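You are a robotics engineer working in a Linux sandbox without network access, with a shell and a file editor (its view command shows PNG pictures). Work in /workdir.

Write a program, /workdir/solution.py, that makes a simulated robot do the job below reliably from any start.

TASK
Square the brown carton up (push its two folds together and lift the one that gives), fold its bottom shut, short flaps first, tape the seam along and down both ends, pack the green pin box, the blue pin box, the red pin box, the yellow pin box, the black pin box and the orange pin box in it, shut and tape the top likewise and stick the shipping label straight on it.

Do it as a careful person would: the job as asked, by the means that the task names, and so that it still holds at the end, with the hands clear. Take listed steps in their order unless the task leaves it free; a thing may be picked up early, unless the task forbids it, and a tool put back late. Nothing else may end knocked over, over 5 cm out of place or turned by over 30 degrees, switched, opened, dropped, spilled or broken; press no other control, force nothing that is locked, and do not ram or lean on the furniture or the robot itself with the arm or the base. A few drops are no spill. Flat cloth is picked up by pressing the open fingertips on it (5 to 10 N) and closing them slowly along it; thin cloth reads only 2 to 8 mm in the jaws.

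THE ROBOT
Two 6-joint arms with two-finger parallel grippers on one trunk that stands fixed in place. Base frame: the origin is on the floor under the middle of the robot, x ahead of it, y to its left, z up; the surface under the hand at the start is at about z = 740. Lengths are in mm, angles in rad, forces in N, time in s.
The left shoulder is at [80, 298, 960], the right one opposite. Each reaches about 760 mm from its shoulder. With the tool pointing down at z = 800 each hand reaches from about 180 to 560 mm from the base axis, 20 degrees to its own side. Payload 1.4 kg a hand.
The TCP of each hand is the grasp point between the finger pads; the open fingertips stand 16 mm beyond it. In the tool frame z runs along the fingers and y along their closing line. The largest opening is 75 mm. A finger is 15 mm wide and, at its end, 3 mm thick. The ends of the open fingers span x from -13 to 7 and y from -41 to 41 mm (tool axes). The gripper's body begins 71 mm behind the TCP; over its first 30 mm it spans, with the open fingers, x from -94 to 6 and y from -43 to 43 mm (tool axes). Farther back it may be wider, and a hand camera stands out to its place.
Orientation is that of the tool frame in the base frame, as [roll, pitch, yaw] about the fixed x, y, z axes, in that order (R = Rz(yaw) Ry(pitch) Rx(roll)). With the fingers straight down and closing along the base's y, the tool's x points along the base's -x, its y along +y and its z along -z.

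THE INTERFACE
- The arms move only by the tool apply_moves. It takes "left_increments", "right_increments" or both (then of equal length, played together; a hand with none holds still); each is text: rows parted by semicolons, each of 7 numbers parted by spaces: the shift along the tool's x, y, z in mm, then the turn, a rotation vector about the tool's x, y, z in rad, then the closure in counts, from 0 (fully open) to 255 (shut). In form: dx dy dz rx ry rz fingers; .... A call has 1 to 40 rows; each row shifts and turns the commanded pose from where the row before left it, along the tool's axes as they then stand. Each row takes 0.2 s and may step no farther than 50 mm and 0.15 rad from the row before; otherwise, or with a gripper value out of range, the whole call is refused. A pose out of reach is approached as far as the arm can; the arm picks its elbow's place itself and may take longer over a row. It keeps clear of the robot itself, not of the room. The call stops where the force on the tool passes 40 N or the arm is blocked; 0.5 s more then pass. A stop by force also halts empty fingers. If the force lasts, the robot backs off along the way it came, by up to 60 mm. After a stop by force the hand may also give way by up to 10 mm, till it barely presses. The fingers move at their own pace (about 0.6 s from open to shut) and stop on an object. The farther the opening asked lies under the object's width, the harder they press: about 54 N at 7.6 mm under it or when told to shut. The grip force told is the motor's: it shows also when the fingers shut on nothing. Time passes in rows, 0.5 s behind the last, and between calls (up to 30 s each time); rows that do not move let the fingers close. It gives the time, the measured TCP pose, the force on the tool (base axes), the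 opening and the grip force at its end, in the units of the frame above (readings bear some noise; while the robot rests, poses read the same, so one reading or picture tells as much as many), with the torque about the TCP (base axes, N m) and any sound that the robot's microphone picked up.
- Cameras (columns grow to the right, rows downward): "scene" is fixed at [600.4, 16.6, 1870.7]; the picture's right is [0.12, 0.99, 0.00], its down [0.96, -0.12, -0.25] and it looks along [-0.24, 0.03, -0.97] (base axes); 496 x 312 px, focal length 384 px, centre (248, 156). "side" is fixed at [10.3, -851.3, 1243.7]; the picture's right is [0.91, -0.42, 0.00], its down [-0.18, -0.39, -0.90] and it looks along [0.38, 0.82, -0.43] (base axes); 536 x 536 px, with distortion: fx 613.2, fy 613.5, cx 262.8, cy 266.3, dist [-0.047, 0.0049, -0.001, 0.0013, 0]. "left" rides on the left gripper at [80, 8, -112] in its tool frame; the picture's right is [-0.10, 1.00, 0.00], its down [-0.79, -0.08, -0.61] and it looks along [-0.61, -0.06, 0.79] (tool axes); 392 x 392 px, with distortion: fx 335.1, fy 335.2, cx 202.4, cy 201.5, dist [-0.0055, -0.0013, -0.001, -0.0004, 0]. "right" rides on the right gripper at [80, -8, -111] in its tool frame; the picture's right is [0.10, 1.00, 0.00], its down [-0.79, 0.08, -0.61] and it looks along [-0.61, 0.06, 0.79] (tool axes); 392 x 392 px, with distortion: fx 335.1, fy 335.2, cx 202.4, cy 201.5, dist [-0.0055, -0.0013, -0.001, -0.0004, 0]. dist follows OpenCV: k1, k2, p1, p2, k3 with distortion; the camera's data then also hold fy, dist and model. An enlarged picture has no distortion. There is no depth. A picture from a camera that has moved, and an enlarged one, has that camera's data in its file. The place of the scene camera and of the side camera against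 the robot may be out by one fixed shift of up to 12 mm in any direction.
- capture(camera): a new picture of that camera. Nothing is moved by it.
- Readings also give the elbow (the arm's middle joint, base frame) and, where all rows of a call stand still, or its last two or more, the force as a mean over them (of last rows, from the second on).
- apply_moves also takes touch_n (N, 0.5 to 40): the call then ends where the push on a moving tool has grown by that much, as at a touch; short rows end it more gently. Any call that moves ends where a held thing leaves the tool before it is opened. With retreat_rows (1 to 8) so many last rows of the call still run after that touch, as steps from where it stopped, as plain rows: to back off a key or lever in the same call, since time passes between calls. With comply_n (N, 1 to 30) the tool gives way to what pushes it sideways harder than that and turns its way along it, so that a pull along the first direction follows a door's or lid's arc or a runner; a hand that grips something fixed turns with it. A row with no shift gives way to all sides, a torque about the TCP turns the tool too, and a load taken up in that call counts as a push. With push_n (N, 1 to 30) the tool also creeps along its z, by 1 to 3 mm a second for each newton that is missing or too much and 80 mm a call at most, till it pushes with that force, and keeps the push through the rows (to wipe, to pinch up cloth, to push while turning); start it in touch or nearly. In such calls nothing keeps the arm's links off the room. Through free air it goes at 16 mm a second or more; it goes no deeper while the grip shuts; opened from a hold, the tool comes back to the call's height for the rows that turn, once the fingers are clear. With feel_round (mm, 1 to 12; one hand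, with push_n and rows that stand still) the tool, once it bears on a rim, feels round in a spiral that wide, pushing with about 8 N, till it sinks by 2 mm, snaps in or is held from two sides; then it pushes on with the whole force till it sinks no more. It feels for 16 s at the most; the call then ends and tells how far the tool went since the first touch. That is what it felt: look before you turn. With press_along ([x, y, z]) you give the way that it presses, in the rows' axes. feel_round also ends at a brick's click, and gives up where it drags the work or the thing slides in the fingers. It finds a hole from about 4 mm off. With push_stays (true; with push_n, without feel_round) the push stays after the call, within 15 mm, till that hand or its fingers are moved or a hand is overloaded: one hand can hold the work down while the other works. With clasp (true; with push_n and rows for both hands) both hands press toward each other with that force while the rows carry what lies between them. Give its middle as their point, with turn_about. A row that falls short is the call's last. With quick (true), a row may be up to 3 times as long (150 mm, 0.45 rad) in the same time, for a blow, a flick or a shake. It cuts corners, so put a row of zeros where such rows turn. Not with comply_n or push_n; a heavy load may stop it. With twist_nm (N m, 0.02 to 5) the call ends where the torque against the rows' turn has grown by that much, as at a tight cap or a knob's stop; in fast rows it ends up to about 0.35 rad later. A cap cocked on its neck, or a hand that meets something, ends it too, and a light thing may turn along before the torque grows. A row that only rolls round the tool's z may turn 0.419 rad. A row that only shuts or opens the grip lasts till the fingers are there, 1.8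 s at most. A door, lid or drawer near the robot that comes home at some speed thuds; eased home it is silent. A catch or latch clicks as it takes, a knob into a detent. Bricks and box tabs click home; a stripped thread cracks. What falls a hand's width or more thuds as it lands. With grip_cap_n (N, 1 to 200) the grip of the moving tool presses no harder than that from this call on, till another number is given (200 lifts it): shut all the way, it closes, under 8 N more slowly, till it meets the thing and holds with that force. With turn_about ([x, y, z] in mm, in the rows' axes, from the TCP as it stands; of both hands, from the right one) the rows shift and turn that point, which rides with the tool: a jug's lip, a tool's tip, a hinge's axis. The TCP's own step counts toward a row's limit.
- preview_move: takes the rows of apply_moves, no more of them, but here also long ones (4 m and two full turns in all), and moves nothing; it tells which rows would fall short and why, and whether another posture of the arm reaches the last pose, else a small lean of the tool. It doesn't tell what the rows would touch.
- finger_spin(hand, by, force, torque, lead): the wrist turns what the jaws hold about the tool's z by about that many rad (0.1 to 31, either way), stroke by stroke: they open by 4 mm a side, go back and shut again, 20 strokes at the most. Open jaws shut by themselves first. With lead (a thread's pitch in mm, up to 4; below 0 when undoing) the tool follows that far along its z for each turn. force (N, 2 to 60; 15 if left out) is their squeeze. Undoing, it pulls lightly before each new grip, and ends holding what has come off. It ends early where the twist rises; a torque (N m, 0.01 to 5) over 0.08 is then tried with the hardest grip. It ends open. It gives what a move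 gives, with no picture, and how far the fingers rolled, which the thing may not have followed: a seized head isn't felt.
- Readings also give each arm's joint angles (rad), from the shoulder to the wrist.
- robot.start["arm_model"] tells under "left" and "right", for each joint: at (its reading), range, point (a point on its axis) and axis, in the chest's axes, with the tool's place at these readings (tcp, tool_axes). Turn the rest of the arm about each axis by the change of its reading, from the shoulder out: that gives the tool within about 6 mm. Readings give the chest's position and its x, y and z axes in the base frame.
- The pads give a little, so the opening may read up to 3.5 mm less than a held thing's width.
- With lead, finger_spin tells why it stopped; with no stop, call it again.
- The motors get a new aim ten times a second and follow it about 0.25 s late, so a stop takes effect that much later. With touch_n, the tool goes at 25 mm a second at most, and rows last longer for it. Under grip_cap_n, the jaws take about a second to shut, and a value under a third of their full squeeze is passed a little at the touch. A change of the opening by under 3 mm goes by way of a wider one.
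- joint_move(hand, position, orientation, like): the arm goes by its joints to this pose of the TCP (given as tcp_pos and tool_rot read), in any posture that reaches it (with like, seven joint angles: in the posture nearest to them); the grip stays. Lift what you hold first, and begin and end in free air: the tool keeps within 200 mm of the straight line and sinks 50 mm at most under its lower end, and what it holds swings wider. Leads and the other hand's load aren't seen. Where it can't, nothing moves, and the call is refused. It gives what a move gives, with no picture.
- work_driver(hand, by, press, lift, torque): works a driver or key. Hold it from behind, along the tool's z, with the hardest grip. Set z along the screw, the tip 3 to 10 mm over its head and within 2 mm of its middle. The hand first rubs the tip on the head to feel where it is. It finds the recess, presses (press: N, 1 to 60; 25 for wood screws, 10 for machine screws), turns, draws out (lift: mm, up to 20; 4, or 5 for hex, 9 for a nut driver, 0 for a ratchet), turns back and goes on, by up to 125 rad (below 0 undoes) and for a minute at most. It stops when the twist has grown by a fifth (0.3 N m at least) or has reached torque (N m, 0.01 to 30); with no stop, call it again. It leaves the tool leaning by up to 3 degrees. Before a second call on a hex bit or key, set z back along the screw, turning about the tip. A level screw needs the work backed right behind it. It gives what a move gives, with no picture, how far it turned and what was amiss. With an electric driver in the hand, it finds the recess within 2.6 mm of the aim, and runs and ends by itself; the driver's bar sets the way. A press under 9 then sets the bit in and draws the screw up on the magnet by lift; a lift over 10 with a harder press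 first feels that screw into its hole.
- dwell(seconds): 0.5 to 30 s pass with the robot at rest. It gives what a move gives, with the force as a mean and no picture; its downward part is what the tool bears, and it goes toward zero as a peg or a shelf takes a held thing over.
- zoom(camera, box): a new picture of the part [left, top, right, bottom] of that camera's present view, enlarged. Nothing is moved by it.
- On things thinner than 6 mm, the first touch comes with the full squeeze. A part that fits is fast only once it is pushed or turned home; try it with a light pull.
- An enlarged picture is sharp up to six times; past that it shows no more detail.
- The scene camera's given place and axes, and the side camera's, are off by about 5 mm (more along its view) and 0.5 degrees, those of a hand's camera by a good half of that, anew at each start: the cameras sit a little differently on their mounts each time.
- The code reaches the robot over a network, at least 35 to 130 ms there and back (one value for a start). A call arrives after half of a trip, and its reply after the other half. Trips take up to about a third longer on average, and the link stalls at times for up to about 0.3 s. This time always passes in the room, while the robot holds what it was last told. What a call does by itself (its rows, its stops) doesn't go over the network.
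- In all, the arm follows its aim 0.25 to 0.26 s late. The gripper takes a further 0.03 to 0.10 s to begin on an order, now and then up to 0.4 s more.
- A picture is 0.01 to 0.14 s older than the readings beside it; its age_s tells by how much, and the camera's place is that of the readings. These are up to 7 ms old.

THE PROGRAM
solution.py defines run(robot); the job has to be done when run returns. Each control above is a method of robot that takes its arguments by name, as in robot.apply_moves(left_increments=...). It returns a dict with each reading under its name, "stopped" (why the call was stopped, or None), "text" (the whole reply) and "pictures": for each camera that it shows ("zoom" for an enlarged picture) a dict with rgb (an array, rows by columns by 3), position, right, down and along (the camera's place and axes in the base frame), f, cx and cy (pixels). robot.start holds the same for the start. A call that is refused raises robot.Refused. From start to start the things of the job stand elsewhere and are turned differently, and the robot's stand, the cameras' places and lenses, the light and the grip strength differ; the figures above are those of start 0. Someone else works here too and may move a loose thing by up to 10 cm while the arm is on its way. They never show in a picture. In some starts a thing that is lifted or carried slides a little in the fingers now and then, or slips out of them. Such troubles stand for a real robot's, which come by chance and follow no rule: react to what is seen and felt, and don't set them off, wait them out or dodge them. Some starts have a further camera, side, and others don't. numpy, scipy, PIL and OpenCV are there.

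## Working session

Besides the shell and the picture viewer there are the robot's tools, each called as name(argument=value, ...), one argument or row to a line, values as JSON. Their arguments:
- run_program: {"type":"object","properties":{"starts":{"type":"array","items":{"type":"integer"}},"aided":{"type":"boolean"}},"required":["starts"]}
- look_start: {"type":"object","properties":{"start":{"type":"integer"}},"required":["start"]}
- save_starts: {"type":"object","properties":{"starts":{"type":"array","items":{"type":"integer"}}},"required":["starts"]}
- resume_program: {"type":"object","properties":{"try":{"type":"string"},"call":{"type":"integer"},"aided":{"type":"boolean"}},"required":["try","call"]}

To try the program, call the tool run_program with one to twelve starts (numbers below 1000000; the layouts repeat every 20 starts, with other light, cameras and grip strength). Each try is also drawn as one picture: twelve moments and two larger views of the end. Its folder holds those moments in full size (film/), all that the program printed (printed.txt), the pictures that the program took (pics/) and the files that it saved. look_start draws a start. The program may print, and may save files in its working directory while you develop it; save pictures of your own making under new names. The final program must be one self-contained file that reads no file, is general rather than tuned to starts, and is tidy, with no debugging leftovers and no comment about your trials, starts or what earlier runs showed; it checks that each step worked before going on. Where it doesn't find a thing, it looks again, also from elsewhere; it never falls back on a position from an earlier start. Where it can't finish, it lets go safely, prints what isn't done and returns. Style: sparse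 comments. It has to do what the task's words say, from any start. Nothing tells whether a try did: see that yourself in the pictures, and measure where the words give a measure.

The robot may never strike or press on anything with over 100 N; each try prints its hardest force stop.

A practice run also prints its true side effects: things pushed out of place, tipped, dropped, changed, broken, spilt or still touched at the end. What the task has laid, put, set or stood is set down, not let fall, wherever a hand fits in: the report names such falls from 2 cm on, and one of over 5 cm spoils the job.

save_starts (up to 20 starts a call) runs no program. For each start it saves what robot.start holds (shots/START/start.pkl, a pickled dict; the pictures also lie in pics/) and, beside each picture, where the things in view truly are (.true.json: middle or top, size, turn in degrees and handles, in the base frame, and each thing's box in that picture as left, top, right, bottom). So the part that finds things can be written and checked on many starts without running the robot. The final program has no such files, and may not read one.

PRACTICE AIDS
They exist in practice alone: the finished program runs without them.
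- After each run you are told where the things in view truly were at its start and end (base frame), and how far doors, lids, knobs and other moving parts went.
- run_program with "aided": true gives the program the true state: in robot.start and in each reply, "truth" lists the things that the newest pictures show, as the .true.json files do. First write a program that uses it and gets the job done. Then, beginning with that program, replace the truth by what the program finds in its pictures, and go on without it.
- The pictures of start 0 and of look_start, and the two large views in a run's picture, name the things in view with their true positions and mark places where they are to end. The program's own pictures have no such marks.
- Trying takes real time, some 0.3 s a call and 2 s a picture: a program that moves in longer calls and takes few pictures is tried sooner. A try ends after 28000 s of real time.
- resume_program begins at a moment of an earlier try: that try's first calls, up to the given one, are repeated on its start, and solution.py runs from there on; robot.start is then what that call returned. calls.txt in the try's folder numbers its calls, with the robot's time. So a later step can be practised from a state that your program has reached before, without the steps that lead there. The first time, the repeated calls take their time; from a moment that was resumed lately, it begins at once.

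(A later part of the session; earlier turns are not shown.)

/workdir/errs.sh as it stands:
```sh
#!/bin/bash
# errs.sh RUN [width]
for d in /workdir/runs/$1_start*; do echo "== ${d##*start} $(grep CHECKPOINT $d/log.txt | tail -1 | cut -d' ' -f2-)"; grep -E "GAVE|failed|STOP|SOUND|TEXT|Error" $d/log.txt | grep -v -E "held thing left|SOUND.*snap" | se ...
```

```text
truly, at the start (base frame, mm): brown carton middle [358.0, 127.0, 742.0], turned -81.0 degrees; pin box middle [258.0, 306.0, 755.0], turned -110.0 degrees; brown carton inside top [317.0, 121.0, 823.0], turned -81.0 degrees; pin box middle [275.0, 438.0, 755.0], turned -63.0 degrees; pin box middle [352.0, 324.0, 755.0], turned -133.0 degrees; pin box middle [429.0, 436.0, 755.0], turned 61.0 degrees; pin box middle [471.0, 329.0, 755.0], turned -12.0 degrees; pin box middle [538.0, 463.0, 755.0], turned -144.0 degrees; shipping label middle [481.0, -416.0, 815.0], turned -112.0 degrees; brown carton back bottom flap middle [295.0, -45.0, 751.0], turned to 0.0 degrees (shut 90.0, open 0.0); brown carton front bottom flap middle [270.0, 113.0, 742.0], turned to 0.0 degrees (shut 90.0, open 0.0); brown carton left bottom flap middle [270.0, 144.0, 748.0], turned to 0.0 degrees (shut 90.0, open 0.0); brown carton back wall middle [383.0, -31.0, 751.0], turned to 178.0 degrees (shut 90.0, open 0.0); brown carton left wall middle [354.0, 157.0, 748.0], turned to 2.0 degrees (shut 90.0, open 0.0); brown carton back top flap middle [471.0, -17.0, 751.0], turned to 0.0 degrees (shut 90.0, open 0.0); brown carton front top flap middle [446.0, 141.0, 742.0], turned to 0.0 degrees (shut 90.0, open 0.0)
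truly, at the end (base frame, mm): brown carton middle [405.0, 6.0, 790.0], turned -52.0 degrees; pin box middle [405.0, -80.0, 762.0], turned 129.0 degrees; brown carton inside top [340.0, -44.0, 748.0], turned -52.0 degrees; pin box middle [408.0, 149.0, 755.0], turned -131.0 degrees; pin box middle [352.0, 324.0, 755.0], turned -133.0 degrees; pin box middle [429.0, 436.0, 755.0], turned 61.0 degrees; pin box middle [471.0, 329.0, 755.0], turned -12.0 degrees; pin box middle [538.0, 463.0, 755.0], turned -144.0 degrees; shipping label middle [481.0, -416.0, 815.0], turned -112.0 degrees; red tape gun middle [313.0, -329.0, 769.0], turned -65.0 degrees; brown carton left top flap middle [273.0, 42.0, 875.0], turned to 0.0 degrees (shut 90.0, open 0.0); label feeder middle [505.0, -426.0, 777.0], turned -112.0 degrees; brown carton back top flap middle [280.0, -99.0, 879.0], turned to 1.2 degrees (shut 90.0, open 0.0); brown carton left wall middle [273.0, 42.0, 790.0], turned to 87.6 degrees (shut 90.0, open 0.0)
truly, parts that move: brown carton back bottom flap turns from 90 (shut) to 0 (open) degrees: 0 at the start, -11.9 to 90.4 on the way, 90.1 at the end; brown carton front bottom flap turns from 90 (shut) to 0 (open) degrees: 0 at the start, -10.7 to 90.4 on the way, 90.2 at the end; brown carton left bottom flap turns from 90 (shut) to 0 (open) degrees: 0 at the start, 0 to 172 on the way, 91 at the end; brown carton back wall turns from 90 (shut) to 0 (open) degrees: 178 at the start, 45 to 178 on the way, 92.4 at the end; brown carton left wall turns from 90 (shut) to 0 (open) degrees: 2 at the start, 2 to 135 on the way, 87.6 at the end; brown carton back top flap turns from 90 (shut) to 0 (open) degrees: 0 at the start, 0 to 1.2 on the way, 1.2 at the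 end; brown carton front top flap turns from 90 (shut) to 0 (open) degrees: 0 at the start, -2.3 to 5.1 on the way, 1.4 at the end; brown carton left top flap turns from 90 (shut) to 0 (open) degrees: 0 at the start, 0 to 0 on the way, 0 at the end

start 54: the program ran to its end; ended at 1142 s after 700 calls; force stops 0; side effects: none; picture: runs/059_start54/film.png
truly, at the start (base frame, mm): brown carton middle [325.0, 35.0, 742.0], turned -90.0 degrees; pin box middle [240.0, 235.0, 755.0], turned -87.0 degrees; brown carton inside top [283.0, 35.0, 823.0], turned -90.0 degrees; pin box middle [342.0, 446.0, 755.0], turned -37.0 degrees; pin box middle [415.0, 240.0, 755.0], turned 143.0 degrees; pin box middle [308.0, 320.0, 755.0], turned 175.0 degrees; pin box middle [234.0, 413.0, 755.0], turned -136.0 degrees; pin box middle [512.0, 358.0, 755.0], turned 147.0 degrees; shipping label middle [325.0, -495.0, 815.0], turned -90.0 degrees; brown carton left bottom flap middle [240.0, 65.0, 748.0], turned to 0.0 degrees (shut 90.0, open 0.0); brown carton front bottom flap middle [236.0, 35.0, 742.0], turned to 0.0 degrees (shut 90.0, open 0.0); brown carton left wall middle [325.0, 65.0, 748.0], turned to 2.0 degrees (shut 90.0, open 0.0); brown carton back bottom flap middle [236.0, -125.0, 751.0], turned to 0.0 degrees (shut 90.0, open 0.0); brown carton left top flap middle [410.0, 65.0, 748.0], turned to 0.0 degrees (shut 90.0, open 0.0); brown carton back wall middle [325.0, -125.0, 751.0], turned to 178.0 degrees (shut 90.0, open 0.0); brown carton front top flap middle [414.0, 35.0, 742.0], turned to 0.0 degrees (shut 90.0, open 0.0)
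truly, at the end (base frame, mm): brown carton middle [415.0, -32.0, 790.0], turned -88.0 degrees; pin box middle [306.0, -100.0, 762.0], turned -89.0 degrees; brown carton inside top [334.0, -35.0, 748.0], turned -88.0 degrees; pin box middle [368.0, -103.0, 762.0], turned -86.0 degrees; pin box middle [302.0, -20.0, 761.0], turned 95.0 degrees; pin box middle [363.0, -13.0, 761.0], turned 94.0 degrees; pin box middle [366.0, -49.0, 792.0], turned 94.0 degrees; pin box middle [304.0, -51.0, 792.0], turned 93.0 degrees; shipping label middle [302.0, -34.0, 840.0], turned 2.0 degrees; label feeder middle [351.0, -495.0, 777.0], turned -90.0 degrees; red tape gun middle [355.0, -344.0, 769.0], turned -4.0 degrees
truly, parts that move: brown carton left bottom flap turns from 90 (shut) to 0 (open) degrees: 0 at the start, 0 to 172 on the way, 89.7 at the end; brown carton front bottom flap turns from 90 (shut) to 0 (open) degrees: 0 at the start, -7.4 to 90.5 on the way, 90 at the end; brown carton left wall turns from 90 (shut) to 0 (open) degrees: 2 at the start, 2 to 100.4 on the way, 87.6 at the end; brown carton back bottom flap turns from 90 (shut) to 0 (open) degrees: 0 at the start, -22.7 to 90.5 on the way, 90 at the end; brown carton left top flap turns from 90 (shut) to 0 (open) degrees: 0 at the start, -1.3 to 96.5 on the way, 89.7 at the end; brown carton back wall turns from 90 (shut) to 0 (open) degrees: 178 at the start, 45 to 178 on the way, 92.4 at the end; brown carton front top flap turns from 90 (shut) to 0 (open) degrees: 0 at the start, -6.2 to 90.3 on the way, 90 at the end; door lever turns from 0 (shut) to 40 (open) degrees: -0 at the start, -0 to -0 on the way, -0 at the end

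start 55: the program ran to its end; ended at 647 s after 415 calls; force stops 0; side effects: none; picture: runs/059_start55/film.png
truly, at the start (base frame, mm): brown carton middle [321.0, -110.0, 742.0], turned -84.0 degrees; pin box middle [270.0, 356.0, 755.0], turned -1.0 degrees; brown carton inside top [279.0, -114.0, 823.0], turned -84.0 degrees; pin box middle [215.0, 266.0, 755.0], turned 0.0 degrees; pin box middle [366.0, 126.0, 755.0], turned -8.0 degrees; pin box middle [257.0, 178.0, 755.0], turned -174.0 degrees; pin box middle [545.0, 170.0, 755.0], turned 96.0 degrees; pin box middle [399.0, 295.0, 755.0], turned 83.0 degrees; shipping label middle [383.0, -643.0, 815.0], turned -77.0 degrees; brown carton left wall middle [318.0, -80.0, 748.0], turned to 2.0 degrees (shut 90.0, open 0.0); brown carton left bottom flap middle [233.0, -89.0, 748.0], turned to 0.0 degrees (shut 90.0, open 0.0); brown carton left top flap middle [402.0, -70.0, 748.0], turned to 0.0 degrees (shut 90.0, open 0.0); brown carton front bottom flap middle [233.0, -119.0, 742.0], turned to 0.0 degrees (shut 90.0, open 0.0); brown carton front top flap middle [409.0, -100.0, 742.0], turned to 0.0 degrees (shut 90.0, open 0.0); carton leaflet middle [564.0, -116.0, 885.0], turned -91.0 degrees; brown carton back wall middle [339.0, -268.0, 751.0], turned to 178.0 degrees (shut 90.0, open 0.0)
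truly, at the end (base frame, mm): brown carton middle [284.0, -160.0, 869.0], turned -63.0 degrees; pin box middle [270.0, 356.0, 755.0], turned -1.0 degrees; brown carton inside top [357.0, -122.0, 911.0], turned -63.0 degrees; pin box middle [215.0, 266.0, 755.0], turned 0.0 degrees; pin box middle [411.0, 194.0, 755.0], turned 21.0 degrees; pin box middle [257.0, 178.0, 755.0], turned -174.0 degrees; pin box middle [545.0, 170.0, 755.0], turned 96.0 degrees; pin box middle [399.0, 295.0, 755.0], turned 83.0 degrees; shipping label middle [383.0, -643.0, 815.0], turned -77.0 degrees; brown carton back bottom flap middle [438.0, -88.0, 957.0], turned to -9.7 degrees (shut 90.0, open 0.0); brown carton left bottom flap middle [324.0, -63.0, 910.0], turned to 93.9 degrees (shut 90.0, open 0.0); brown carton back wall middle [432.0, -91.0, 869.0], turned to 92.4 degrees (shut 90.0, open 0.0); brown carton right bottom flap middle [392.0, -188.0, 911.0], turned to 93.2 degrees (shut 90.0, open 0.0); brown carton front bottom flap middle [283.0, -160.0, 958.0], turned to -1.0 degrees (shut 90.0, open 0.0); brown carton left wall middle [307.0, -26.0, 869.0], turned to 87.6 degrees (shut 90.0, open 0.0); brown carton right wall middle [410.0, -225.0, 869.0], turned to 87.6 degrees (shut 90.0, open 0.0)
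truly, parts that move: brown carton left wall turns from 90 (shut) to 0 (open) degrees: 2 at the start, 2 to 100.9 on the way, 87.6 at the end; brown carton left bottom flap turns from 90 (shut) to 0 (open) degrees: 0 at the start, 0 to 171.3 on the way, 93.9 at the end; brown carton left top flap turns from 90 (shut) to 0 (open) degrees: 0 at the start, 0 to 0 on the way, 0 at the end; brown carton front bottom flap turns from 90 (shut) to 0 (open) degrees: 0 at the start, -1.2 to 0.3 on the way, -1 at the end; brown carton front top flap turns from 90 (shut) to 0 (open) degrees: 0 at the start, 0 to 0.5 on the way, 0.5 at the end; brown carton back wall turns from 90 (shut) to 0 (open) degrees: 178 at the start, 45 to 178 on the way, 92.4 at the end; brown carton right bottom flap turns from 90 (shut) to 0 (open) degrees: -0 at the start, -0 to 169.5 on the way, 93.2 at the end; brown carton back bottom flap turns from 90 (shut) to 0 (open) degrees: 0 at the start, -29.3 to 0.7 on the way, -9.7 at the end

start 56: the program ran to its end; ended at 319 s after 167 calls; force stops 0; side effects: none; picture: runs/059_start56/film.png
truly, at the start (base frame, mm): brown carton middle [439.0, 57.0, 742.0], turned -100.0 degrees; pin box middle [323.0, 270.0, 755.0], turned 157.0 degrees; brown carton inside top [397.0, 65.0, 823.0], turned -100.0 degrees; pin box middle [353.0, 371.0, 755.0], turned 4.0 degrees; pin box middle [494.0, 281.0, 755.0], turned -87.0 degrees; pin box middle [464.0, 395.0, 755.0], turned -75.0 degrees; pin box middle [580.0, 313.0, 755.0], turned -66.0 degrees; pin box middle [566.0, 419.0, 755.0], turned 67.0 degrees; shipping label middle [511.0, -459.0, 815.0], turned -119.0 degrees; brown carton back bottom flap middle [324.0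, -85.0, 751.0], turned to 0.0 degrees (shut 90.0, open 0.0); brown carton right bottom flap middle [323.0, -115.0, 745.0], turned to -0.0 degrees (shut 90.0, open 0.0); brown carton front bottom flap middle [351.0, 73.0, 742.0], turned to 0.0 degrees (shut 90.0, open 0.0); brown carton left bottom flap middle [360.0, 102.0, 748.0], turned to 0.0 degrees (shut 90.0, open 0.0); brown carton back wall middle [412.0, -100.0, 751.0], turned to 178.0 degrees (shut 90.0, open 0.0); brown carton right wall middle [406.0, -130.0, 745.0], turned to 2.0 degrees (shut 90.0, open 0.0); brown carton left wall middle [444.0, 87.0, 748.0], turned to 2.0 degrees (shut 90.0, open 0.0)
truly, at the end (base frame, mm): brown carton middle [301.0, -55.0, 869.0], turned -88.0 degrees; pin box middle [323.0, 270.0, 755.0], turned 157.0 degrees; brown carton inside top [383.0, -52.0, 911.0], turned -88.0 degrees; pin box middle [353.0, 371.0, 755.0], turned 4.0 degrees; pin box middle [494.0, 281.0, 755.0], turned -87.0 degrees; pin box middle [464.0, 395.0, 755.0], turned -75.0 degrees; pin box middle [580.0, 313.0, 755.0], turned -66.0 degrees; pin box middle [566.0, 419.0, 755.0], turned 67.0 degrees; shipping label middle [511.0, -459.0, 815.0], turned -119.0 degrees; red tape gun middle [347.0, -446.0, 769.0], turned 55.0 degrees; brown carton right bottom flap middle [388.0, -154.0, 949.0], turned to 29.4 degrees (shut 90.0, open 0.0); brown carton right wall middle [386.0, -174.0, 869.0], turned to 82.8 degrees (shut 90.0, open 0.0); label feeder middle [534.0, -472.0, 777.0], turned -119.0 degrees
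truly, parts that move: brown carton back bottom flap turns from 90 (shut) to 0 (open) degrees: 0 at the start, -13.7 to 2.2 on the way, -1.5 at the end; brown carton right bottom flap turns from 90 (shut) to 0 (open) degrees: -0 at the start, -0 to 70.3 on the way, 29.4 at the end; brown carton front bottom flap turns from 90 (shut) to 0 (open) degrees: 0 at the start, -35.6 to 0.4 on the way, -24.2 at the end; brown carton left bottom flap turns from 90 (shut) to 0 (open) degrees: 0 at the start, 0 to 63.9 on the way, 33 at the end; brown carton back wall turns from 90 (shut) to 0 (open) degrees: 178 at the start, 45 to 178 on the way, 97.2 at the end; brown carton right wall turns from 90 (shut) to 0 (open) degrees: 2 at the start, 2 to 135 on the way, 82.8 at the end; brown carton left wall turns from 90 (shut) to 0 (open) degrees: 2 at the start, 2 to 101.7 on the way, 82.8 at the end; brown carton left top flap turns from 90 (shut) to 0 (open) degrees: 0 at the start, 0 to 0.1 on the way, 0.1 at the end

start 59: the program ran to its end; ended at 824 s after 488 calls; force stops 0; side effects: none; picture: runs/059_start59/film.png
truly, at the start (base frame, mm): brown carton middle [390.0, 116.0, 742.0], turned -81.0 degrees; pin box middle [376.0, 307.0, 755.0], turned 15.0 degrees; brown carton inside top [349.0, 109.0, 823.0], turned -81.0 degrees; pin box middle [315.0, 480.0, 755.0], turned -110.0 degrees; pin box middle [489.0, 344.0, 755.0], turned 131.0 degrees; pin box middle [407.0, 449.0, 755.0], turned -60.0 degrees; pin box middle [596.0, 348.0, 755.0], turned -26.0 degrees; pin box middle [598.0, 459.0, 755.0], turned -134.0 degrees; shipping label middle [416.0, -419.0, 815.0], turned -77.0 degrees; brown carton back bottom flap middle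 [328.0, -57.0, 751.0], turned to 0.0 degrees (shut 90.0, open 0.0); brown carton front bottom flap middle [303.0, 101.0, 742.0], turned to 0.0 degrees (shut 90.0, open 0.0); brown carton left bottom flap middle [302.0, 132.0, 748.0], turned to 0.0 degrees (shut 90.0, open 0.0); brown carton back wall middle [416.0, -42.0, 751.0], turned to 178.0 degrees (shut 90.0, open 0.0); brown carton left wall middle [385.0, 145.0, 748.0], turned to 2.0 degrees (shut 90.0, open 0.0); brown carton back top flap middle [504.0, -28.0, 751.0], turned to 0.0 degrees (shut 90.0, open 0.0); brown carton front top flap middle [478.0, 130.0, 742.0], turned to 0.0 degrees (shut 90.0, open 0.0)
truly, at the end (base frame, mm): brown carton middle [418.0, 16.0, 790.0], turned -48.0 degrees; pin box middle [424.0, -66.0, 762.0], turned -47.0 degrees; brown carton inside top [358.0, -39.0, 748.0], turned -48.0 degrees; pin box middle [367.0, -3.0, 762.0], turned 131.0 degrees; pin box middle [381.0, -110.0, 762.0], turned 131.0 degrees; pin box middle [322.0, -46.0, 762.0], turned 137.0 degrees; pin box middle [442.0, 260.0, 755.0], turned -5.0 degrees; pin box middle [598.0, 459.0, 755.0], turned -134.0 degrees; shipping label middle [416.0, -419.0, 815.0], turned -77.0 degrees; label feeder middle [441.0, -413.0, 777.0], turned -77.0 degrees; brown carton back top flap middle [301.0, -98.0, 879.0], turned to 0.9 degrees (shut 90.0, open 0.0)
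truly, parts that move: brown carton back bottom flap turns from 90 (shut) to 0 (open) degrees: 0 at the start, -15.8 to 90.4 on the way, 90 at the end; brown carton front bottom flap turns from 90 (shut) to 0 (open) degrees: 0 at the start, -9.3 to 90.5 on the way, 90.2 at the end; brown carton left bottom flap turns from 90 (shut) to 0 (open) degrees: 0 at the start, 0 to 172 on the way, 89.9 at the end; brown carton back wall turns from 90 (shut) to 0 (open) degrees: 178 at the start, 45 to 178 on the way, 92.4 at the end; brown carton left wall turns from 90 (shut) to 0 (open) degrees: 2 at the start, 2 to 135 on the way, 87.6 at the end; brown carton back top flap turns from 90 (shut) to 0 (open) degrees: 0 at the start, -1.1 to 1.8 on the way, 0.9 at the end; brown carton front top flap turns from 90 (shut) to 0 (open) degrees: 0 at the start, -2.9 to 4.3 on the way, 1.2 at the end; brown carton left top flap turns from 90 (shut) to 0 (open) degrees: 0 at the start, -1.5 to 0 on the way, -1.4 at the end
```

```bash
cd /workdir && ./errs.sh 059 170
```

```text
== 40 return_gun call 680 t 1127.8
833s #503 failed the near flap does not lie flat
== 42 return_gun call 840 t 1393.7
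749s #439 failed the pin box does not go into its place
796s #472 failed the pin box does not go into its place
843s #505 failed the pin box does not go into its place
888s #537 failed the pin box does not go into its place
933s #568 failed the pin box does not go into its place
1088s #665 failed the near flap does not lie flat
== 44 shut603 call 603 t 1039.9
351s #195 failed the roller did not meet the flaps
   STOP 222 stopped in row 4 (right hand): the force on the tool changed by as muc [-0.1, 0.8, 3.2] [0.4, -0.4, 1.0]
412s #224 failed the hand met something over the tape gun
1115s #645 failed the tape did not take
1224s #705 failed the tape did not take
1337s #766 failed the tape did not take
1447s #824 failed the tape did not take
1555s #881 failed the tape did not take
1667s #942 failed the tape did not take
1776s #999 failed the tape did not take
GAVE UP in seal_top the tape did not take
1776s #1001 failed end
== 46 return_gun call 759 t 1209.7
608s #364 failed the blue pin box is not where it was
   SOUND 467 ['heard: thud']
   STOP 484 stopped in row 4 (left hand): the force on the tool changed by as much [-0.5, 0.8, -0.8] [0.9, -0.2, 1.0]
786s #486 failed the hand met something over the orange pin box
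809s #504 failed the orange pin box slipped from the fingers
== 49 
GAVE UP in calibrate the label was not found
59s #42 failed end
== 50 return_gun call 707 t 1160.9
114s #78 failed the black pin box is not where it was
879s #537 failed the near flap does not lie flat
== 51 return_gun call 747 t 1252.4
   STOP 51 stopped in row 1 (right hand): the force on the tool passed its limit  [0.1, -1.0, 0.4] [0.7, 0.5, 0.4]
88s #57 failed the tape gun does not lie where it should
712s #422 failed the yellow pin box slipped from the fingers
919s #555 failed the near flap does not lie flat
== 53 stand_upright call 289 t 514.0
   SOUND 330 ['heard: thud']
603s #348 failed the blue pin box was not found
619s #359 failed the blue pin box was not found
635s #370 failed the blue pin box was not found
651s #381 failed the blue pin box was not found
667s #392 failed the blue pin box was not found
GAVE UP in pack the blue pin box was not found
667s #394 failed end
== 54 return_gun call 700 t 1141.9
645s #389 failed the red pin box slipped from the fingers
1035s #630 failed the label was not found
== 55 fold_bottom_shorts call 145 t 242.9
276s #165 failed the fingers missed the flap
295s #178 failed the fingers missed the flap
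313s #189 failed the fingers missed the flap
313s #191 failed the fingers missed the flap
332s #204 failed the fingers missed the flap
351s #217 failed the fingers missed the flap
368s #228 failed the fingers missed the flap
368s #230 failed the fingers missed the flap
386s #241 failed the fingers missed the flap
404s #254 failed the fingers missed the flap
422s #265 failed the fingers missed the flap
422s #267 failed the fingers missed the flap
439s #278 failed the fingers missed the flap
457s #289 failed the fingers missed the flap
474s #300 failed the fingers missed the flap
474s #302 failed the fingers missed the flap
492s #313 failed the fingers missed the flap
510s #326 failed the fingers missed the flap
528s #337 failed the fingers missed the flap
528s #339 failed the fingers missed the flap
548s #351 failed the fingers missed the flap
567s #362 failed the fingers missed the flap
587s #374 failed the fingers missed the flap
587s #376 failed the fingers missed the flap
607s #388 failed the fingers missed the flap
626s #399 failed the fingers missed the flap
646s #411 failed the fingers missed the flap
646s #413 failed the fingers missed the flap
GAVE UP in seal_bottom the fingers missed the flap
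646s #415 failed end
== 56 stand_inverted call 114 t 208.2
   TEXT 130 left : row 6 (row 6: the arm would meet the other arm; short by 7.0 mm and 0.0 rad)
   STOP 131 stopped in row 2 (left hand): the arm was blocked (hand on something o [-0.1, 1.0, 2.8] [0.6, -1.6, 1.6]
243s #133 failed stopped in row 2 (left hand): the arm was blocked (hand on something outside); the command
   TEXT 146 right : row 5 (row 5: the arm would meet the other arm; short by 4.0 mm and 0.0 rad)
   STOP 147 stopped in row 2 (left hand): the arm was blocked (hand on something o [-0.5, 3.9, 0.9] [-0.3, -3.4, 1.0]
270s #149 failed stopped in row 2 (left hand): the arm was blocked (hand on something outside); the command
313s #165 failed the carton was not found as it should stand
GAVE UP in fold_bottom_shorts the carton was not found as it should stand
313s #167 failed end
== 59 stand_upright call 291 t 521.9
   SOUND 420 ['heard: thud']
750s #438 failed the black pin box was not found
768s #450 failed the black pin box was not found
786s #462 failed the black pin box was not found
804s #474 failed the black pin box was not found
822s #486 failed the black pin box was not found
GAVE UP in pack the black pin box was not found
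822s #488 failed end
```

```bash
cd /workdir; for s in 40 44 50 51 42; do echo "== $s"; awk '/CHECKPOINT pack/{p=1} p' runs/059_start$s/log.txt | grep -E "clasp|far|near90|failed|shut|pressed|TEXT|locate" | head -22 | cut -c1-260; done
```

```text
== 40
762s #460 locate 0 (0.48) 0.00 <367,-19,740|45.8> from <369,-16,740|45.6> C[425, 43, 790] yaw-45 tilt90
762s #460 clasp (81.50,0,35) 1.00 
781s #472 locate 0 (0.50) 0.00 <384,-111,740|40.3> from <380,-110,740|39.0> C[448, -56, 790] yaw-50 tilt90
808s #489 far55 
810s #490 clasp (47,0.70,90) 0.79 
822s #495 far80 [-3.1 83.1 103.2] C[446, -62, 790] yaw-49 tilt90
824s #496 far90 [25.1 83.3 102.0] 
833s #501 near90 [24.9 83.7 101.3] [-23.6 -16.4 111.2] C[446, -62, 790] yaw-49 tilt90 btf=82
833s #503 failed the near flap does not lie flat C[446, -62, 790] yaw-49 tilt90 btf=82 box[454, -143, 762]t0 box[393, -79, 761]t4 box[407, -184, 762]t0 box[346, -122, 761]t4 box[414, -106, 792]t0 box[368, -144, 792]t0
847s #510 locate 0 (0.47) 0.00 <387,-116,740|41.6> from <384,-111,740|40.3> C[446, -62, 790] yaw-49 tilt90 btf=45
853s #511 clasp (55,0.70,45) 0.79 
863s #516 far80 [20.8 93.5 101.6] C[448, -61, 790] yaw-49 tilt90 btf=45
865s #517 far90 [21.5 93.4 101.1] 
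873s #522 near90 [21.9 92.9 101.5] [-24.8 -22.6 99.7] C[448, -61, 790] yaw-49 tilt90
CHECKPOINT shut524 call 524 t 876.8
877s #524 shut [-2.3 93.2 100.8] 
881s #526 locate 0 (0.39) 0.00 <389,-114,740|41.3> from <387,-116,740|41.6> C[448, -61, 790] yaw-49 tilt90
940s #560 clasp (20,1.10,0.80,0) 1.00 
1002s #597 locate 0 (0.45) 0.00 <389,-115,740|41.3> from <389,-114,740|41.3> C[448, -61, 790] yaw-49 tilt90
1002s #597 clasp (60,15,0) 0.94 
1002s #597 clasp (60,35,0) 1.00 
1002s #597 clasp (60,15,0) 1.00 
== 44
966s #561 locate 0 (0.53) 0.00 <330,-51,740|38.4> from <331,-51,740|38.6> C[397, -7, 790] yaw-53 tilt90 gun[173, -543, 769] yaw-16 tilt0
966s #561 clasp (81.50,0,35) 1.00 
988s #574 locate 0 (0.52) 0.00 <343,-157,740|29.2> from <336,-160,740|29.0> C[419, -123, 790] yaw-61 tilt90 backW=92 gun[173, -543, 769] yaw-16 tilt0 rightW=88
1014s #589 far55 
1016s #590 clasp (33,0.70,-90) -0.28 
1025s #595 far80 [3.1 76.9 106.7] C[418, -134, 790] yaw-61 tilt90 backW=92 leftW=88
1028s #596 far90 [31.8 78.2 105.3] 
1036s #601 near90 [30.7 77.8 104.7] [-89.2 -2.3 101.4] C[418, -134, 790] yaw-61 tilt90 backW=92 btf=20 leftW=88
CHECKPOINT shut603 call 603 t 1039.9
1040s #603 shut [8.3 78.4 103.8] 
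1048s #605 locate 0 (0.23) 0.00 <341,-164,740|28.7> from <343,-157,740|29.2> C[418, -134, 790] yaw-61 tilt90 backW=92 btf=15 leftW=88
1115s #645 failed the tape did not take C[419, -132, 790] yaw-60 tilt90 btf=14 gun[378, -230, 1000] yaw-59 tilt90 leftW=88 box[355, -247, 762]t0 box[409, -214, 762]t0 box[365, -140, 761]t4 box[314, -174, 761]t4 box[381, -167, 792]t0 box[330, -199, 792]t0
1146s #660 locate 0 (0.41) 0.00 <345,-167,740|30.3> from <344,-169,740|28.7> C[419, -131, 790] yaw-60 tilt90 backW=92 btf=13 ftf=53 gun[176, -551, 769] yaw-15 tilt0
1160s #666 pressed down [0.7 39.0 106.2] 
1224s #705 failed the tape did not take C[419, -131, 790] yaw-60 tilt90 backW=92 btf=10 gun[385, -228, 1000] yaw-59 tilt90 leftW=88 box[355, -247, 762]t0 box[409, -213, 762]t0 box[365, -140, 761]t4 box[314, -174, 761]t4 box[381, -166, 792]t0 box[330, -199, 792
1258s #720 locate 0 (0.49) 0.00 <346,-166,740|29.9> from <346,-168,740|30.3> C[419, -130, 790] yaw-60 tilt90 backW=92 btf=11 ftf=53 gun[177, -546, 769] yaw-15 tilt0
1274s #728 pressed down [-2.0 41.9 105.0] 
1337s #766 failed the tape did not take C[419, -130, 790] yaw-60 tilt90 backW=92 btf=8 gun[382, -228, 1000] yaw-58 tilt90 leftW=88 box[355, -246, 762]t0 box[409, -213, 762]t0 box[366, -140, 761]t4 box[314, -174, 761]t4 box[381, -166, 792]t0 box[330, -198, 792]
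1370s #780 locate 0 (0.49) 0.00 <346,-165,740|30.0> from <346,-166,740|29.9> C[419, -130, 790] yaw-60 tilt90 backW=92 btf=11 ftf=53 gun[177, -547, 769] yaw-15 tilt0
1386s #788 pressed down [-2.4 38.6 106.1] 
1447s #824 failed the tape did not take C[419, -129, 790] yaw-60 tilt90 backW=92 btf=9 gun[385, -236, 1000] yaw-55 tilt91 leftW=88 box[355, -246, 762]t0 box[409, -212, 762]t0 box[366, -140, 761]t4 box[315, -174, 761]t4 box[382, -166, 792]t0 box[331, -198, 792]
1479s #837 locate 0 (0.50) 0.00 <346,-164,740|30.1> from <346,-165,740|30.0> C[419, -129, 790] yaw-60 tilt90 backW=92 btf=11 ftf=53 gun[178, -547, 769] yaw-15 tilt0
== 50
804s #493 locate 0 (0.45) 0.00 <334,-48,740|38.0> from <333,-48,740|38.4> C[398, 7, 790] yaw-52 tilt90 gun[190, -558, 769] yaw34 tilt0
804s #493 clasp (81.50,0,35) 1.00 
824s #506 locate 0 (0.42) 0.00 <354,-144,740|32.7> from <353,-147,740|32.6> C[425, -93, 790] yaw-57 tilt90 backW=92 gun[190, -558, 769] yaw34 tilt0 rightW=88
850s #522 far55 
852s #523 clasp (47,1.60,90) 0.61 
868s #529 far80 [1.2 78.8 103.3] C[423, -99, 790] yaw-57 tilt90 backW=92 leftW=88
870s #530 far90 [26.8 80.4 101.9] 
879s #535 near90 [28.0 80.8 101.8] [-35.3 -18.9 145.9] C[424, -96, 790] yaw-55 tilt90 backW=92 btf=66 leftW=88
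879s #537 failed the near flap does not lie flat C[424, -96, 790] yaw-55 tilt90 backW=92 btf=66 leftW=88 rightW=88 box[423, -180, 762]t0 box[372, -217, 762]t0 box[320, -147, 761]t4 box[390, -139, 792]t0 box[340, -171, 792]t0
893s #544 locate 0 (0.37) 0.00 <356,-150,740|35.0> from <354,-144,740|32.7> C[424, -95, 790] yaw-55 tilt90 backW=92 btf=36 gun[190, -558, 769] yaw34 tilt0 rightW=88
899s #545 clasp (33,0.70,90) 0.73 
909s #550 far80 [21.4 91.2 103.1] C[424, -95, 790] yaw-55 tilt90 backW=92 btf=36 leftW=88
910s #551 far90 [23.4 91.7 101.9] 
919s #556 near90 [22.2 91.8 101.8] [-17.6 -22.2 103.0] C[424, -95, 790] yaw-55 tilt90 backW=92 leftW=88 rightW=88
CHECKPOINT shut558 call 558 t 922.8
923s #558 shut [-2.5 91.5 102.1] 
926s #560 locate 0 (0.35) 0.00 <356,-147,740|35.0> from <356,-150,740|35.0> C[424, -95, 790] yaw-55 tilt90 backW=92 leftW=88
976s #594 clasp (55,0.80,0.80,0) 1.00 
1042s #631 locate 0 (0.40) 0.00 <356,-147,740|34.8> from <357,-149,740|35.0> C[424, -96, 790] yaw-55 tilt90 backW=92 gun[191, -558, 769] yaw34 tilt0 rightW=88
1042s #631 clasp (60,15,0) 0.94 
1042s #631 clasp (60,35,0) 1.00 
1042s #631 clasp (60,15,0) 1.00 
== 51
845s #512 locate 0 (0.49) 0.00 <370,-19,740|46.4> from <370,-19,740|46.3> C[429, 42, 790] yaw-44 tilt90
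845s #512 clasp (81.50,0,35) 1.00 
864s #523 locate 0 (0.47) 0.00 <387,-107,740|40.3> from <380,-110,740|39.0> C[452, -53, 790] yaw-50 tilt90
894s #541 far55 
896s #542 clasp (47,0.70,90) 0.79 
908s #547 far80 [0.5 74.6 105.4] C[452, -61, 790] yaw-50 tilt90 backW=92 leftW=88
910s #548 far90 [29.4 75.8 104.1] 
919s #553 near90 [29.6 75.7 104.1] [-25.8 -15.1 112.5] C[452, -61, 790] yaw-50 tilt90 backW=92 btf=82 leftW=88
919s #555 failed the near flap does not lie flat C[452, -61, 790] yaw-50 tilt90 backW=92 btf=82 leftW=88 box[458, -143, 762]t0 box[401, -77, 761]t4 box[413, -185, 762]t0 box[354, -120, 761]t4 box[372, -143, 792]t0 box[423, -108, 792]t1
934s #562 locate 0 (0.37) 0.00 <411,-81,740|40.8> from <387,-107,740|40.3> C[452, -61, 790] yaw-50 tilt90 backW=92 btf=46
934s #562 clasp (60,15,0) 0.94 
934s #562 clasp (60,35,0) 1.00 
934s #562 clasp (60,15,0) 1.00 
934s #562 clasp (60,35,0) 1.00 
949s #568 clasped [0.5 103.1 9.6] [1.8 -122.9 -1.2] 
961s #577 locate 0 (0.38) 0.00 <366,-132,740|37.9> from <380,-110,740|39.0> C[431, -80, 790] yaw-52 tilt90 backW=92 btf=45
967s #578 clasp (40,0.70,90) 0.76 
977s #583 far80 [20.2 91.0 104.7] C[431, -80, 790] yaw-52 tilt90 backW=92 btf=45 leftW=88
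979s #584 far90 [21.5 90.7 104.5] 
988s #589 near90 [21.5 91.0 104.3] [-26.2 -21.4 103.9] C[431, -80, 790] yaw-52 tilt90 backW=92 leftW=88
CHECKPOINT shut591 call 591 t 991.8
992s #591 shut [-1.7 91.2 104.3] 
== 42
1015s #622 locate 0 (0.50) 0.00 <339,-42,740|38.6> from <340,-43,740|38.6> C[404, 8, 790] yaw-51 tilt90 gun[174, -513, 769] yaw-5 tilt0
1015s #622 clasp (81.50,0,35) 1.00 
1036s #634 locate 0 (0.49) 0.00 <354,-144,740|32.2> from <348,-151,740|31.5> C[425, -103, 790] yaw-58 tilt90 backW=92 gun[174, -513, 769] yaw-5 tilt0 rightW=88
1063s #651 far55 
1065s #652 clasp (33,1.10,90) 0.30 
1077s #657 far80 [1.0 78.0 103.6] C[423, -103, 790] yaw-57 tilt90
1079s #658 far90 [25.2 79.7 102.1] 
1088s #663 near90 [24.4 79.9 101.0] [-32.4 -18.3 114.3] C[423, -103, 790] yaw-57 tilt90 btf=77
1088s #665 failed the near flap does not lie flat C[423, -103, 790] yaw-57 tilt90 btf=77 box[421, -192, 762]t0 box[371, -114, 761]t4 box[372, -226, 762]t0 box[319, -148, 761]t4 box[330, -164, 790]t4 box[388, -143, 792]t0
1102s #672 locate 0 (0.42) 0.00 <351,-146,740|33.2> from <354,-144,740|32.2> C[423, -103, 790] yaw-57 tilt90 btf=41 gun[174, -513, 769] yaw-5 tilt0
1108s #673 clasp (33,1.10,90) 0.30 
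1118s #678 far80 [20.1 93.1 102.9] C[423, -103, 790] yaw-57 tilt90 btf=41
1120s #679 far90 [20.5 93.6 101.9] 
1129s #684 near90 [20.5 93.1 101.4] [-23.8 -24.0 107.8] C[423, -103, 790] yaw-57 tilt90
CHECKPOINT shut686 call 686 t 1132.1
1132s #686 shut [-3.7 93.5 102.0] 
1136s #688 locate 0 (0.29) 0.00 <349,-144,740|33.3> from <351,-146,740|33.2> C[423, -103, 790] yaw-57 tilt90
1196s #722 clasp (55,0.80,0.80,0) 1.00 
1266s #760 locate 0 (0.40) 0.00 <350,-144,740|33.3> from <352,-147,740|33.3> C[423, -103, 790] yaw-57 tilt90 gun[173, -520, 769] yaw-6 tilt0
1266s #760 clasp (60,10,0) 0.93 
1266s #760 clasp (60,35,0) 1.00 
1266s #760 clasp (60,10,0) 1.00 
```

```bash
cd /workdir && ls runs/059_start40/*.png runs/059_start50/*.png runs/059_start44/*.png | head -40; cat mont.py; python3 mont.py 3 560 runs/059_start40/s0[2-3]_failed*.png runs/059_start50/s0*_failed_s*.png runs/059_start51/s0*_failed_s*.png 2>&1 | tail -1
```

```text
runs/059_start40/film.png
runs/059_start40/s01_ended_side.png
runs/059_start40/s02_failed_side.png
runs/059_start40/s03_failed.png
runs/059_start40/s04_ended_side.png
runs/059_start40/s05_wiped_side.png
runs/059_start44/film.png
runs/059_start44/s01_locate.png
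runs/059_start44/s02_failed_side.png
runs/059_start44/s03_failed.png
runs/059_start44/s04_failed_side.png
runs/059_start44/s05_failed.png
runs/059_start44/s06_ended_side.png
runs/059_start44/s07_failed_side.png
runs/059_start44/s08_failed.png
runs/059_start44/s09_locate.png
runs/059_start44/s10_failed_side.png
runs/059_start44/s11_failed.png
runs/059_start44/s12_failed_side.png
runs/059_start44/s13_failed.png
runs/059_start44/s14_failed_side.png
runs/059_start44/s15_failed.png
runs/059_start44/s16_failed_side.png
runs/059_start44/s17_failed.png
runs/059_start44/s18_failed_side.png
runs/059_start44/s19_failed.png
runs/059_start44/s20_failed_side.png
runs/059_start44/s21_failed.png
runs/059_start44/s22_failed_side.png
runs/059_start44/s23_failed.png
runs/059_start44/s24_failed_side.png
runs/059_start44/s25_failed.png
runs/059_start50/film.png
runs/059_start50/s01_failed_side.png
runs/059_start50/s02_failed.png
runs/059_start50/s03_ended_side.png
runs/059_start50/s04_failed_side.png
runs/059_start50/s05_failed.png
runs/059_start50/s06_ended_side.png
runs/059_start50/s07_wiped_side.png
import sys
from PIL import Image, ImageDraw
def mont(files,out,cols=3,w=536,labels=True):
    ims=[Image.open(f).convert('RGB') if isinstance(f,str) else f for f in files]
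    ims=[i.resize((w,int(i.height*w/i.width)),Image.LANCZOS) for i in ims]
    rows=[ims[i:i+cols] for i in range(0,len(ims),cols)]
    H=sum(max(i.height for i in r) for r in rows)
    W=Image.new('RGB',(w*min(cols,len(ims)),H));y=0;k=0
    for r in rows:
        for j,i in enumerate(r):
            W.paste(i,(j*w,y))
            if labels and isinstance(files[k],str):
                d=ImageDraw.Draw(W);t=files[k].split('/')[-1][:-4];d.rectangle([j*w,y,j*w+7*len(t),y+12],fill=(0,0,0));d.text((j*w+2,y),t,fill=(255,255,0))
            k+=1
        y+=max(i.height for i in r)
    W.save(out)
if __name__=='__main__':
    mont(sys.argv[3:],'/workdir/tmp/m.png',int(sys.argv[1]),int(sys.argv[2]))
```

```bash
cd /workdir && rm -f tmp/m.png; python3 mont.py 3 520 runs/059_start40/s02_failed_side.png runs/059_start50/s04_failed_side.png $(ls runs/059_start51/s0*_failed_s*.png | tail -1)
```

```text
(no output)
```

View /workdir/tmp/m.png

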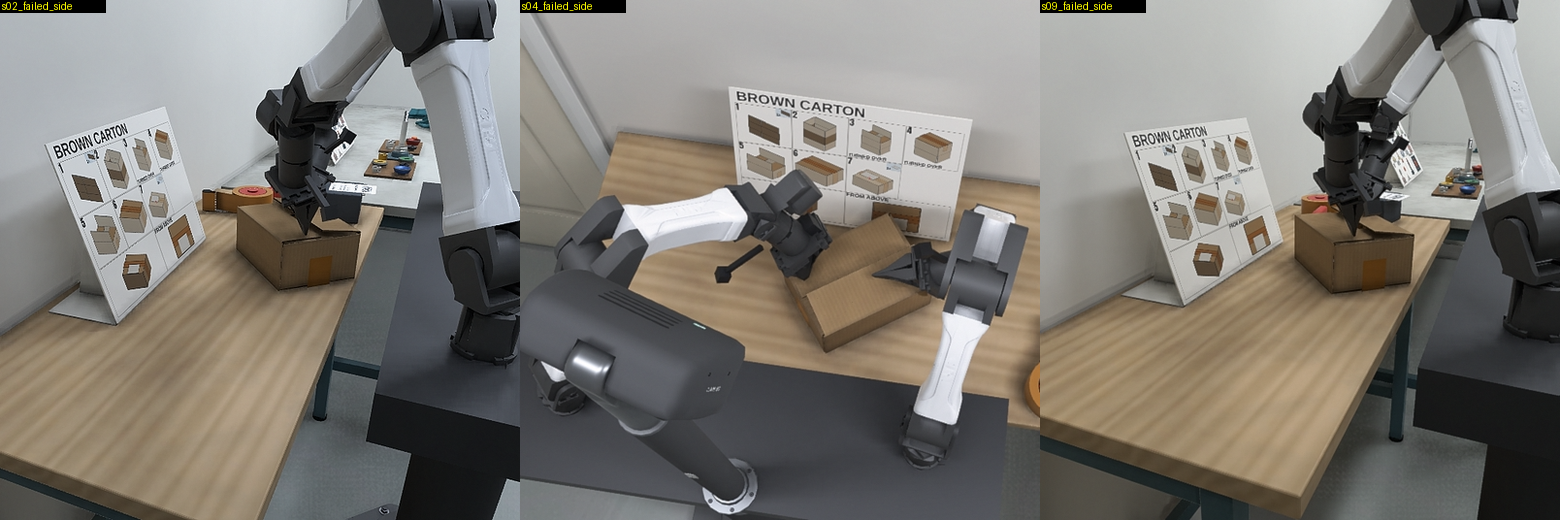

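```bash
cd /workdir && for d in runs/053_start* runs/058_start* runs/059_start*; do awk -v d=${d##*/} '/far55/{f=1} /clasp \([0-9]+,[0-9.]+,-?[0-9]+\)/{c=$4" "$5} /near90/{print d, c, $7,$8,$9, (f?"first":"again"); f=0}' $d/log.txt; done | column -t | cut -c1-100 | sort -k6,6n | awk '{print}' | paste - - | cut -c1-200
```

```text
bash: column: command not found
```

```bash
cd /workdir && for d in runs/053_start* runs/058_start* runs/059_start*; do awk -v d=${d##*/} '/far55/{f=1} /clasp \([0-9]+,[0-9.]+,-?[0-9]+\) /{c=$4" "$5} /near90/{print d, c, $7,$8,$9, (f?"first":"again"); f=0}' $d/log.txt; done | sed 's/_start/_/' | sort -k6,6n | paste - - | cut -c1-200
```

```text
059_40 (55,0.70,45) 0.79 [-24.8 -22.6 99.7] again	053_18 (55,0.70,45) 0.91 [-26.0 -16.9 100.2] first
059_46 (33,0.70,90) 0.58 [-26.1 -14.2 101.1] first	053_12 (55,0.70,45) 0.82 [-26.9 -19.5 101.2] again
059_44 (33,0.70,-90) -0.28 [-89.2 -2.3 101.4] first	053_15 (33,0.70,90) 0.73 [-22.4 -16.3 102.4] first
059_50 (33,0.70,90) 0.73 [-17.6 -22.2 103.0] again	053_17 (55,0.35,0) 0.93 [-25.8 -11.7 103.4] first
059_51 (40,0.70,90) 0.76 [-26.2 -21.4 103.9] again	059_42 (33,1.10,90) 0.30 [-23.8 -24.0 107.8] again
059_54 (40,0.70,90) 0.76 [-25.9 -14.8 110.3] first	059_40 (47,0.70,90) 0.79 [-23.6 -16.4 111.2] first
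059_51 (47,0.70,90) 0.79 [-25.8 -15.1 112.5] first	053_12 (47,0.70,90) 0.79 [-27.5 -13.8 113.5] first
059_42 (33,1.10,90) 0.30 [-32.4 -18.3 114.3] first	059_50 (47,1.60,90) 0.61 [-35.3 -18.9 145.9] first
058_29 (40,0.70,90) 0.76 [-46.2 -65.2 155.3] first	058_25 (55,0.70,45) 0.89 [-24.2 -63.1 176.6] first
058_23 (55,0.70,45) 0.91 [-23.1 -60.1 177.0] first	058_20 (55,0.70,45) 0.91 [-25.4 -60.5 177.7] first
058_28 (55,0.70,45) 0.91 [-25.4 -59.7 177.9] first	053_17 (55,0.70,45) 0.91 [-25.4 -60.8 178.2] first
058_21 (55,0.70,45) 0.84 [-25.1 -60.8 178.3] first	053_18 (55,0.70,45) 0.91 [-25.8 -60.1 178.8] first
059_40 (55,0.70,45) 0.91 [-25.8 -60.5 178.8] first	059_51 (55,0.70,45) 0.85 [-24.7 -59.6 179.3] first
053_7 (55,0.70,45) 0.91 [-23.7 -59.3 179.5] first	058_31 (55,0.70,45) 0.84 [-25.3 -59.2 179.5] first
058_26 (47,0.70,90) 0.79 [-26.2 -60.3 180.1] first	059_42 (47,0.70,90) 0.79 [-24.6 -60.4 180.2] first
059_46 (47,0.70,90) 0.79 [-26.4 -61.1 180.2] first	053_12 (55,0.70,45) 0.91 [-24.3 -61.5 180.4] first
058_24 (40,0.70,90) 0.75 [-28.4 -58.5 180.6] first	059_53 (55,0.70,90) 0.82 [-21.0 -63.4 180.7] first
058_30 (47,0.70,90) 0.79 [-26.0 -60.9 180.8] first	053_15 (55,0.70,90) 0.80 [-21.7 -62.4 181.0] first
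059_44 (47,0.70,90) 0.79 [-24.8 -58.9 181.2] first	059_54 (55,0.70,45) 0.85 [-24.4 -62.5 181.2] first
053_4 (47,0.70,90) 0.57 [-24.4 -63.9 182.0] first	059_50 (47,0.70,90) 0.79 [-26.8 -58.5 182.4] first
058_27 (55,0.70,90) 0.82 [-21.0 -63.1 182.5] first	059_59 (55,0.70,90) 0.82 [-22.3 -65.9 182.6] first
058_22 (40,0.70,90) 0.76 [-29.6 -60.3 183.1] first	058_29 (55,0.70,-45) 0.86 [-23.3 -59.9 184.1] again
```

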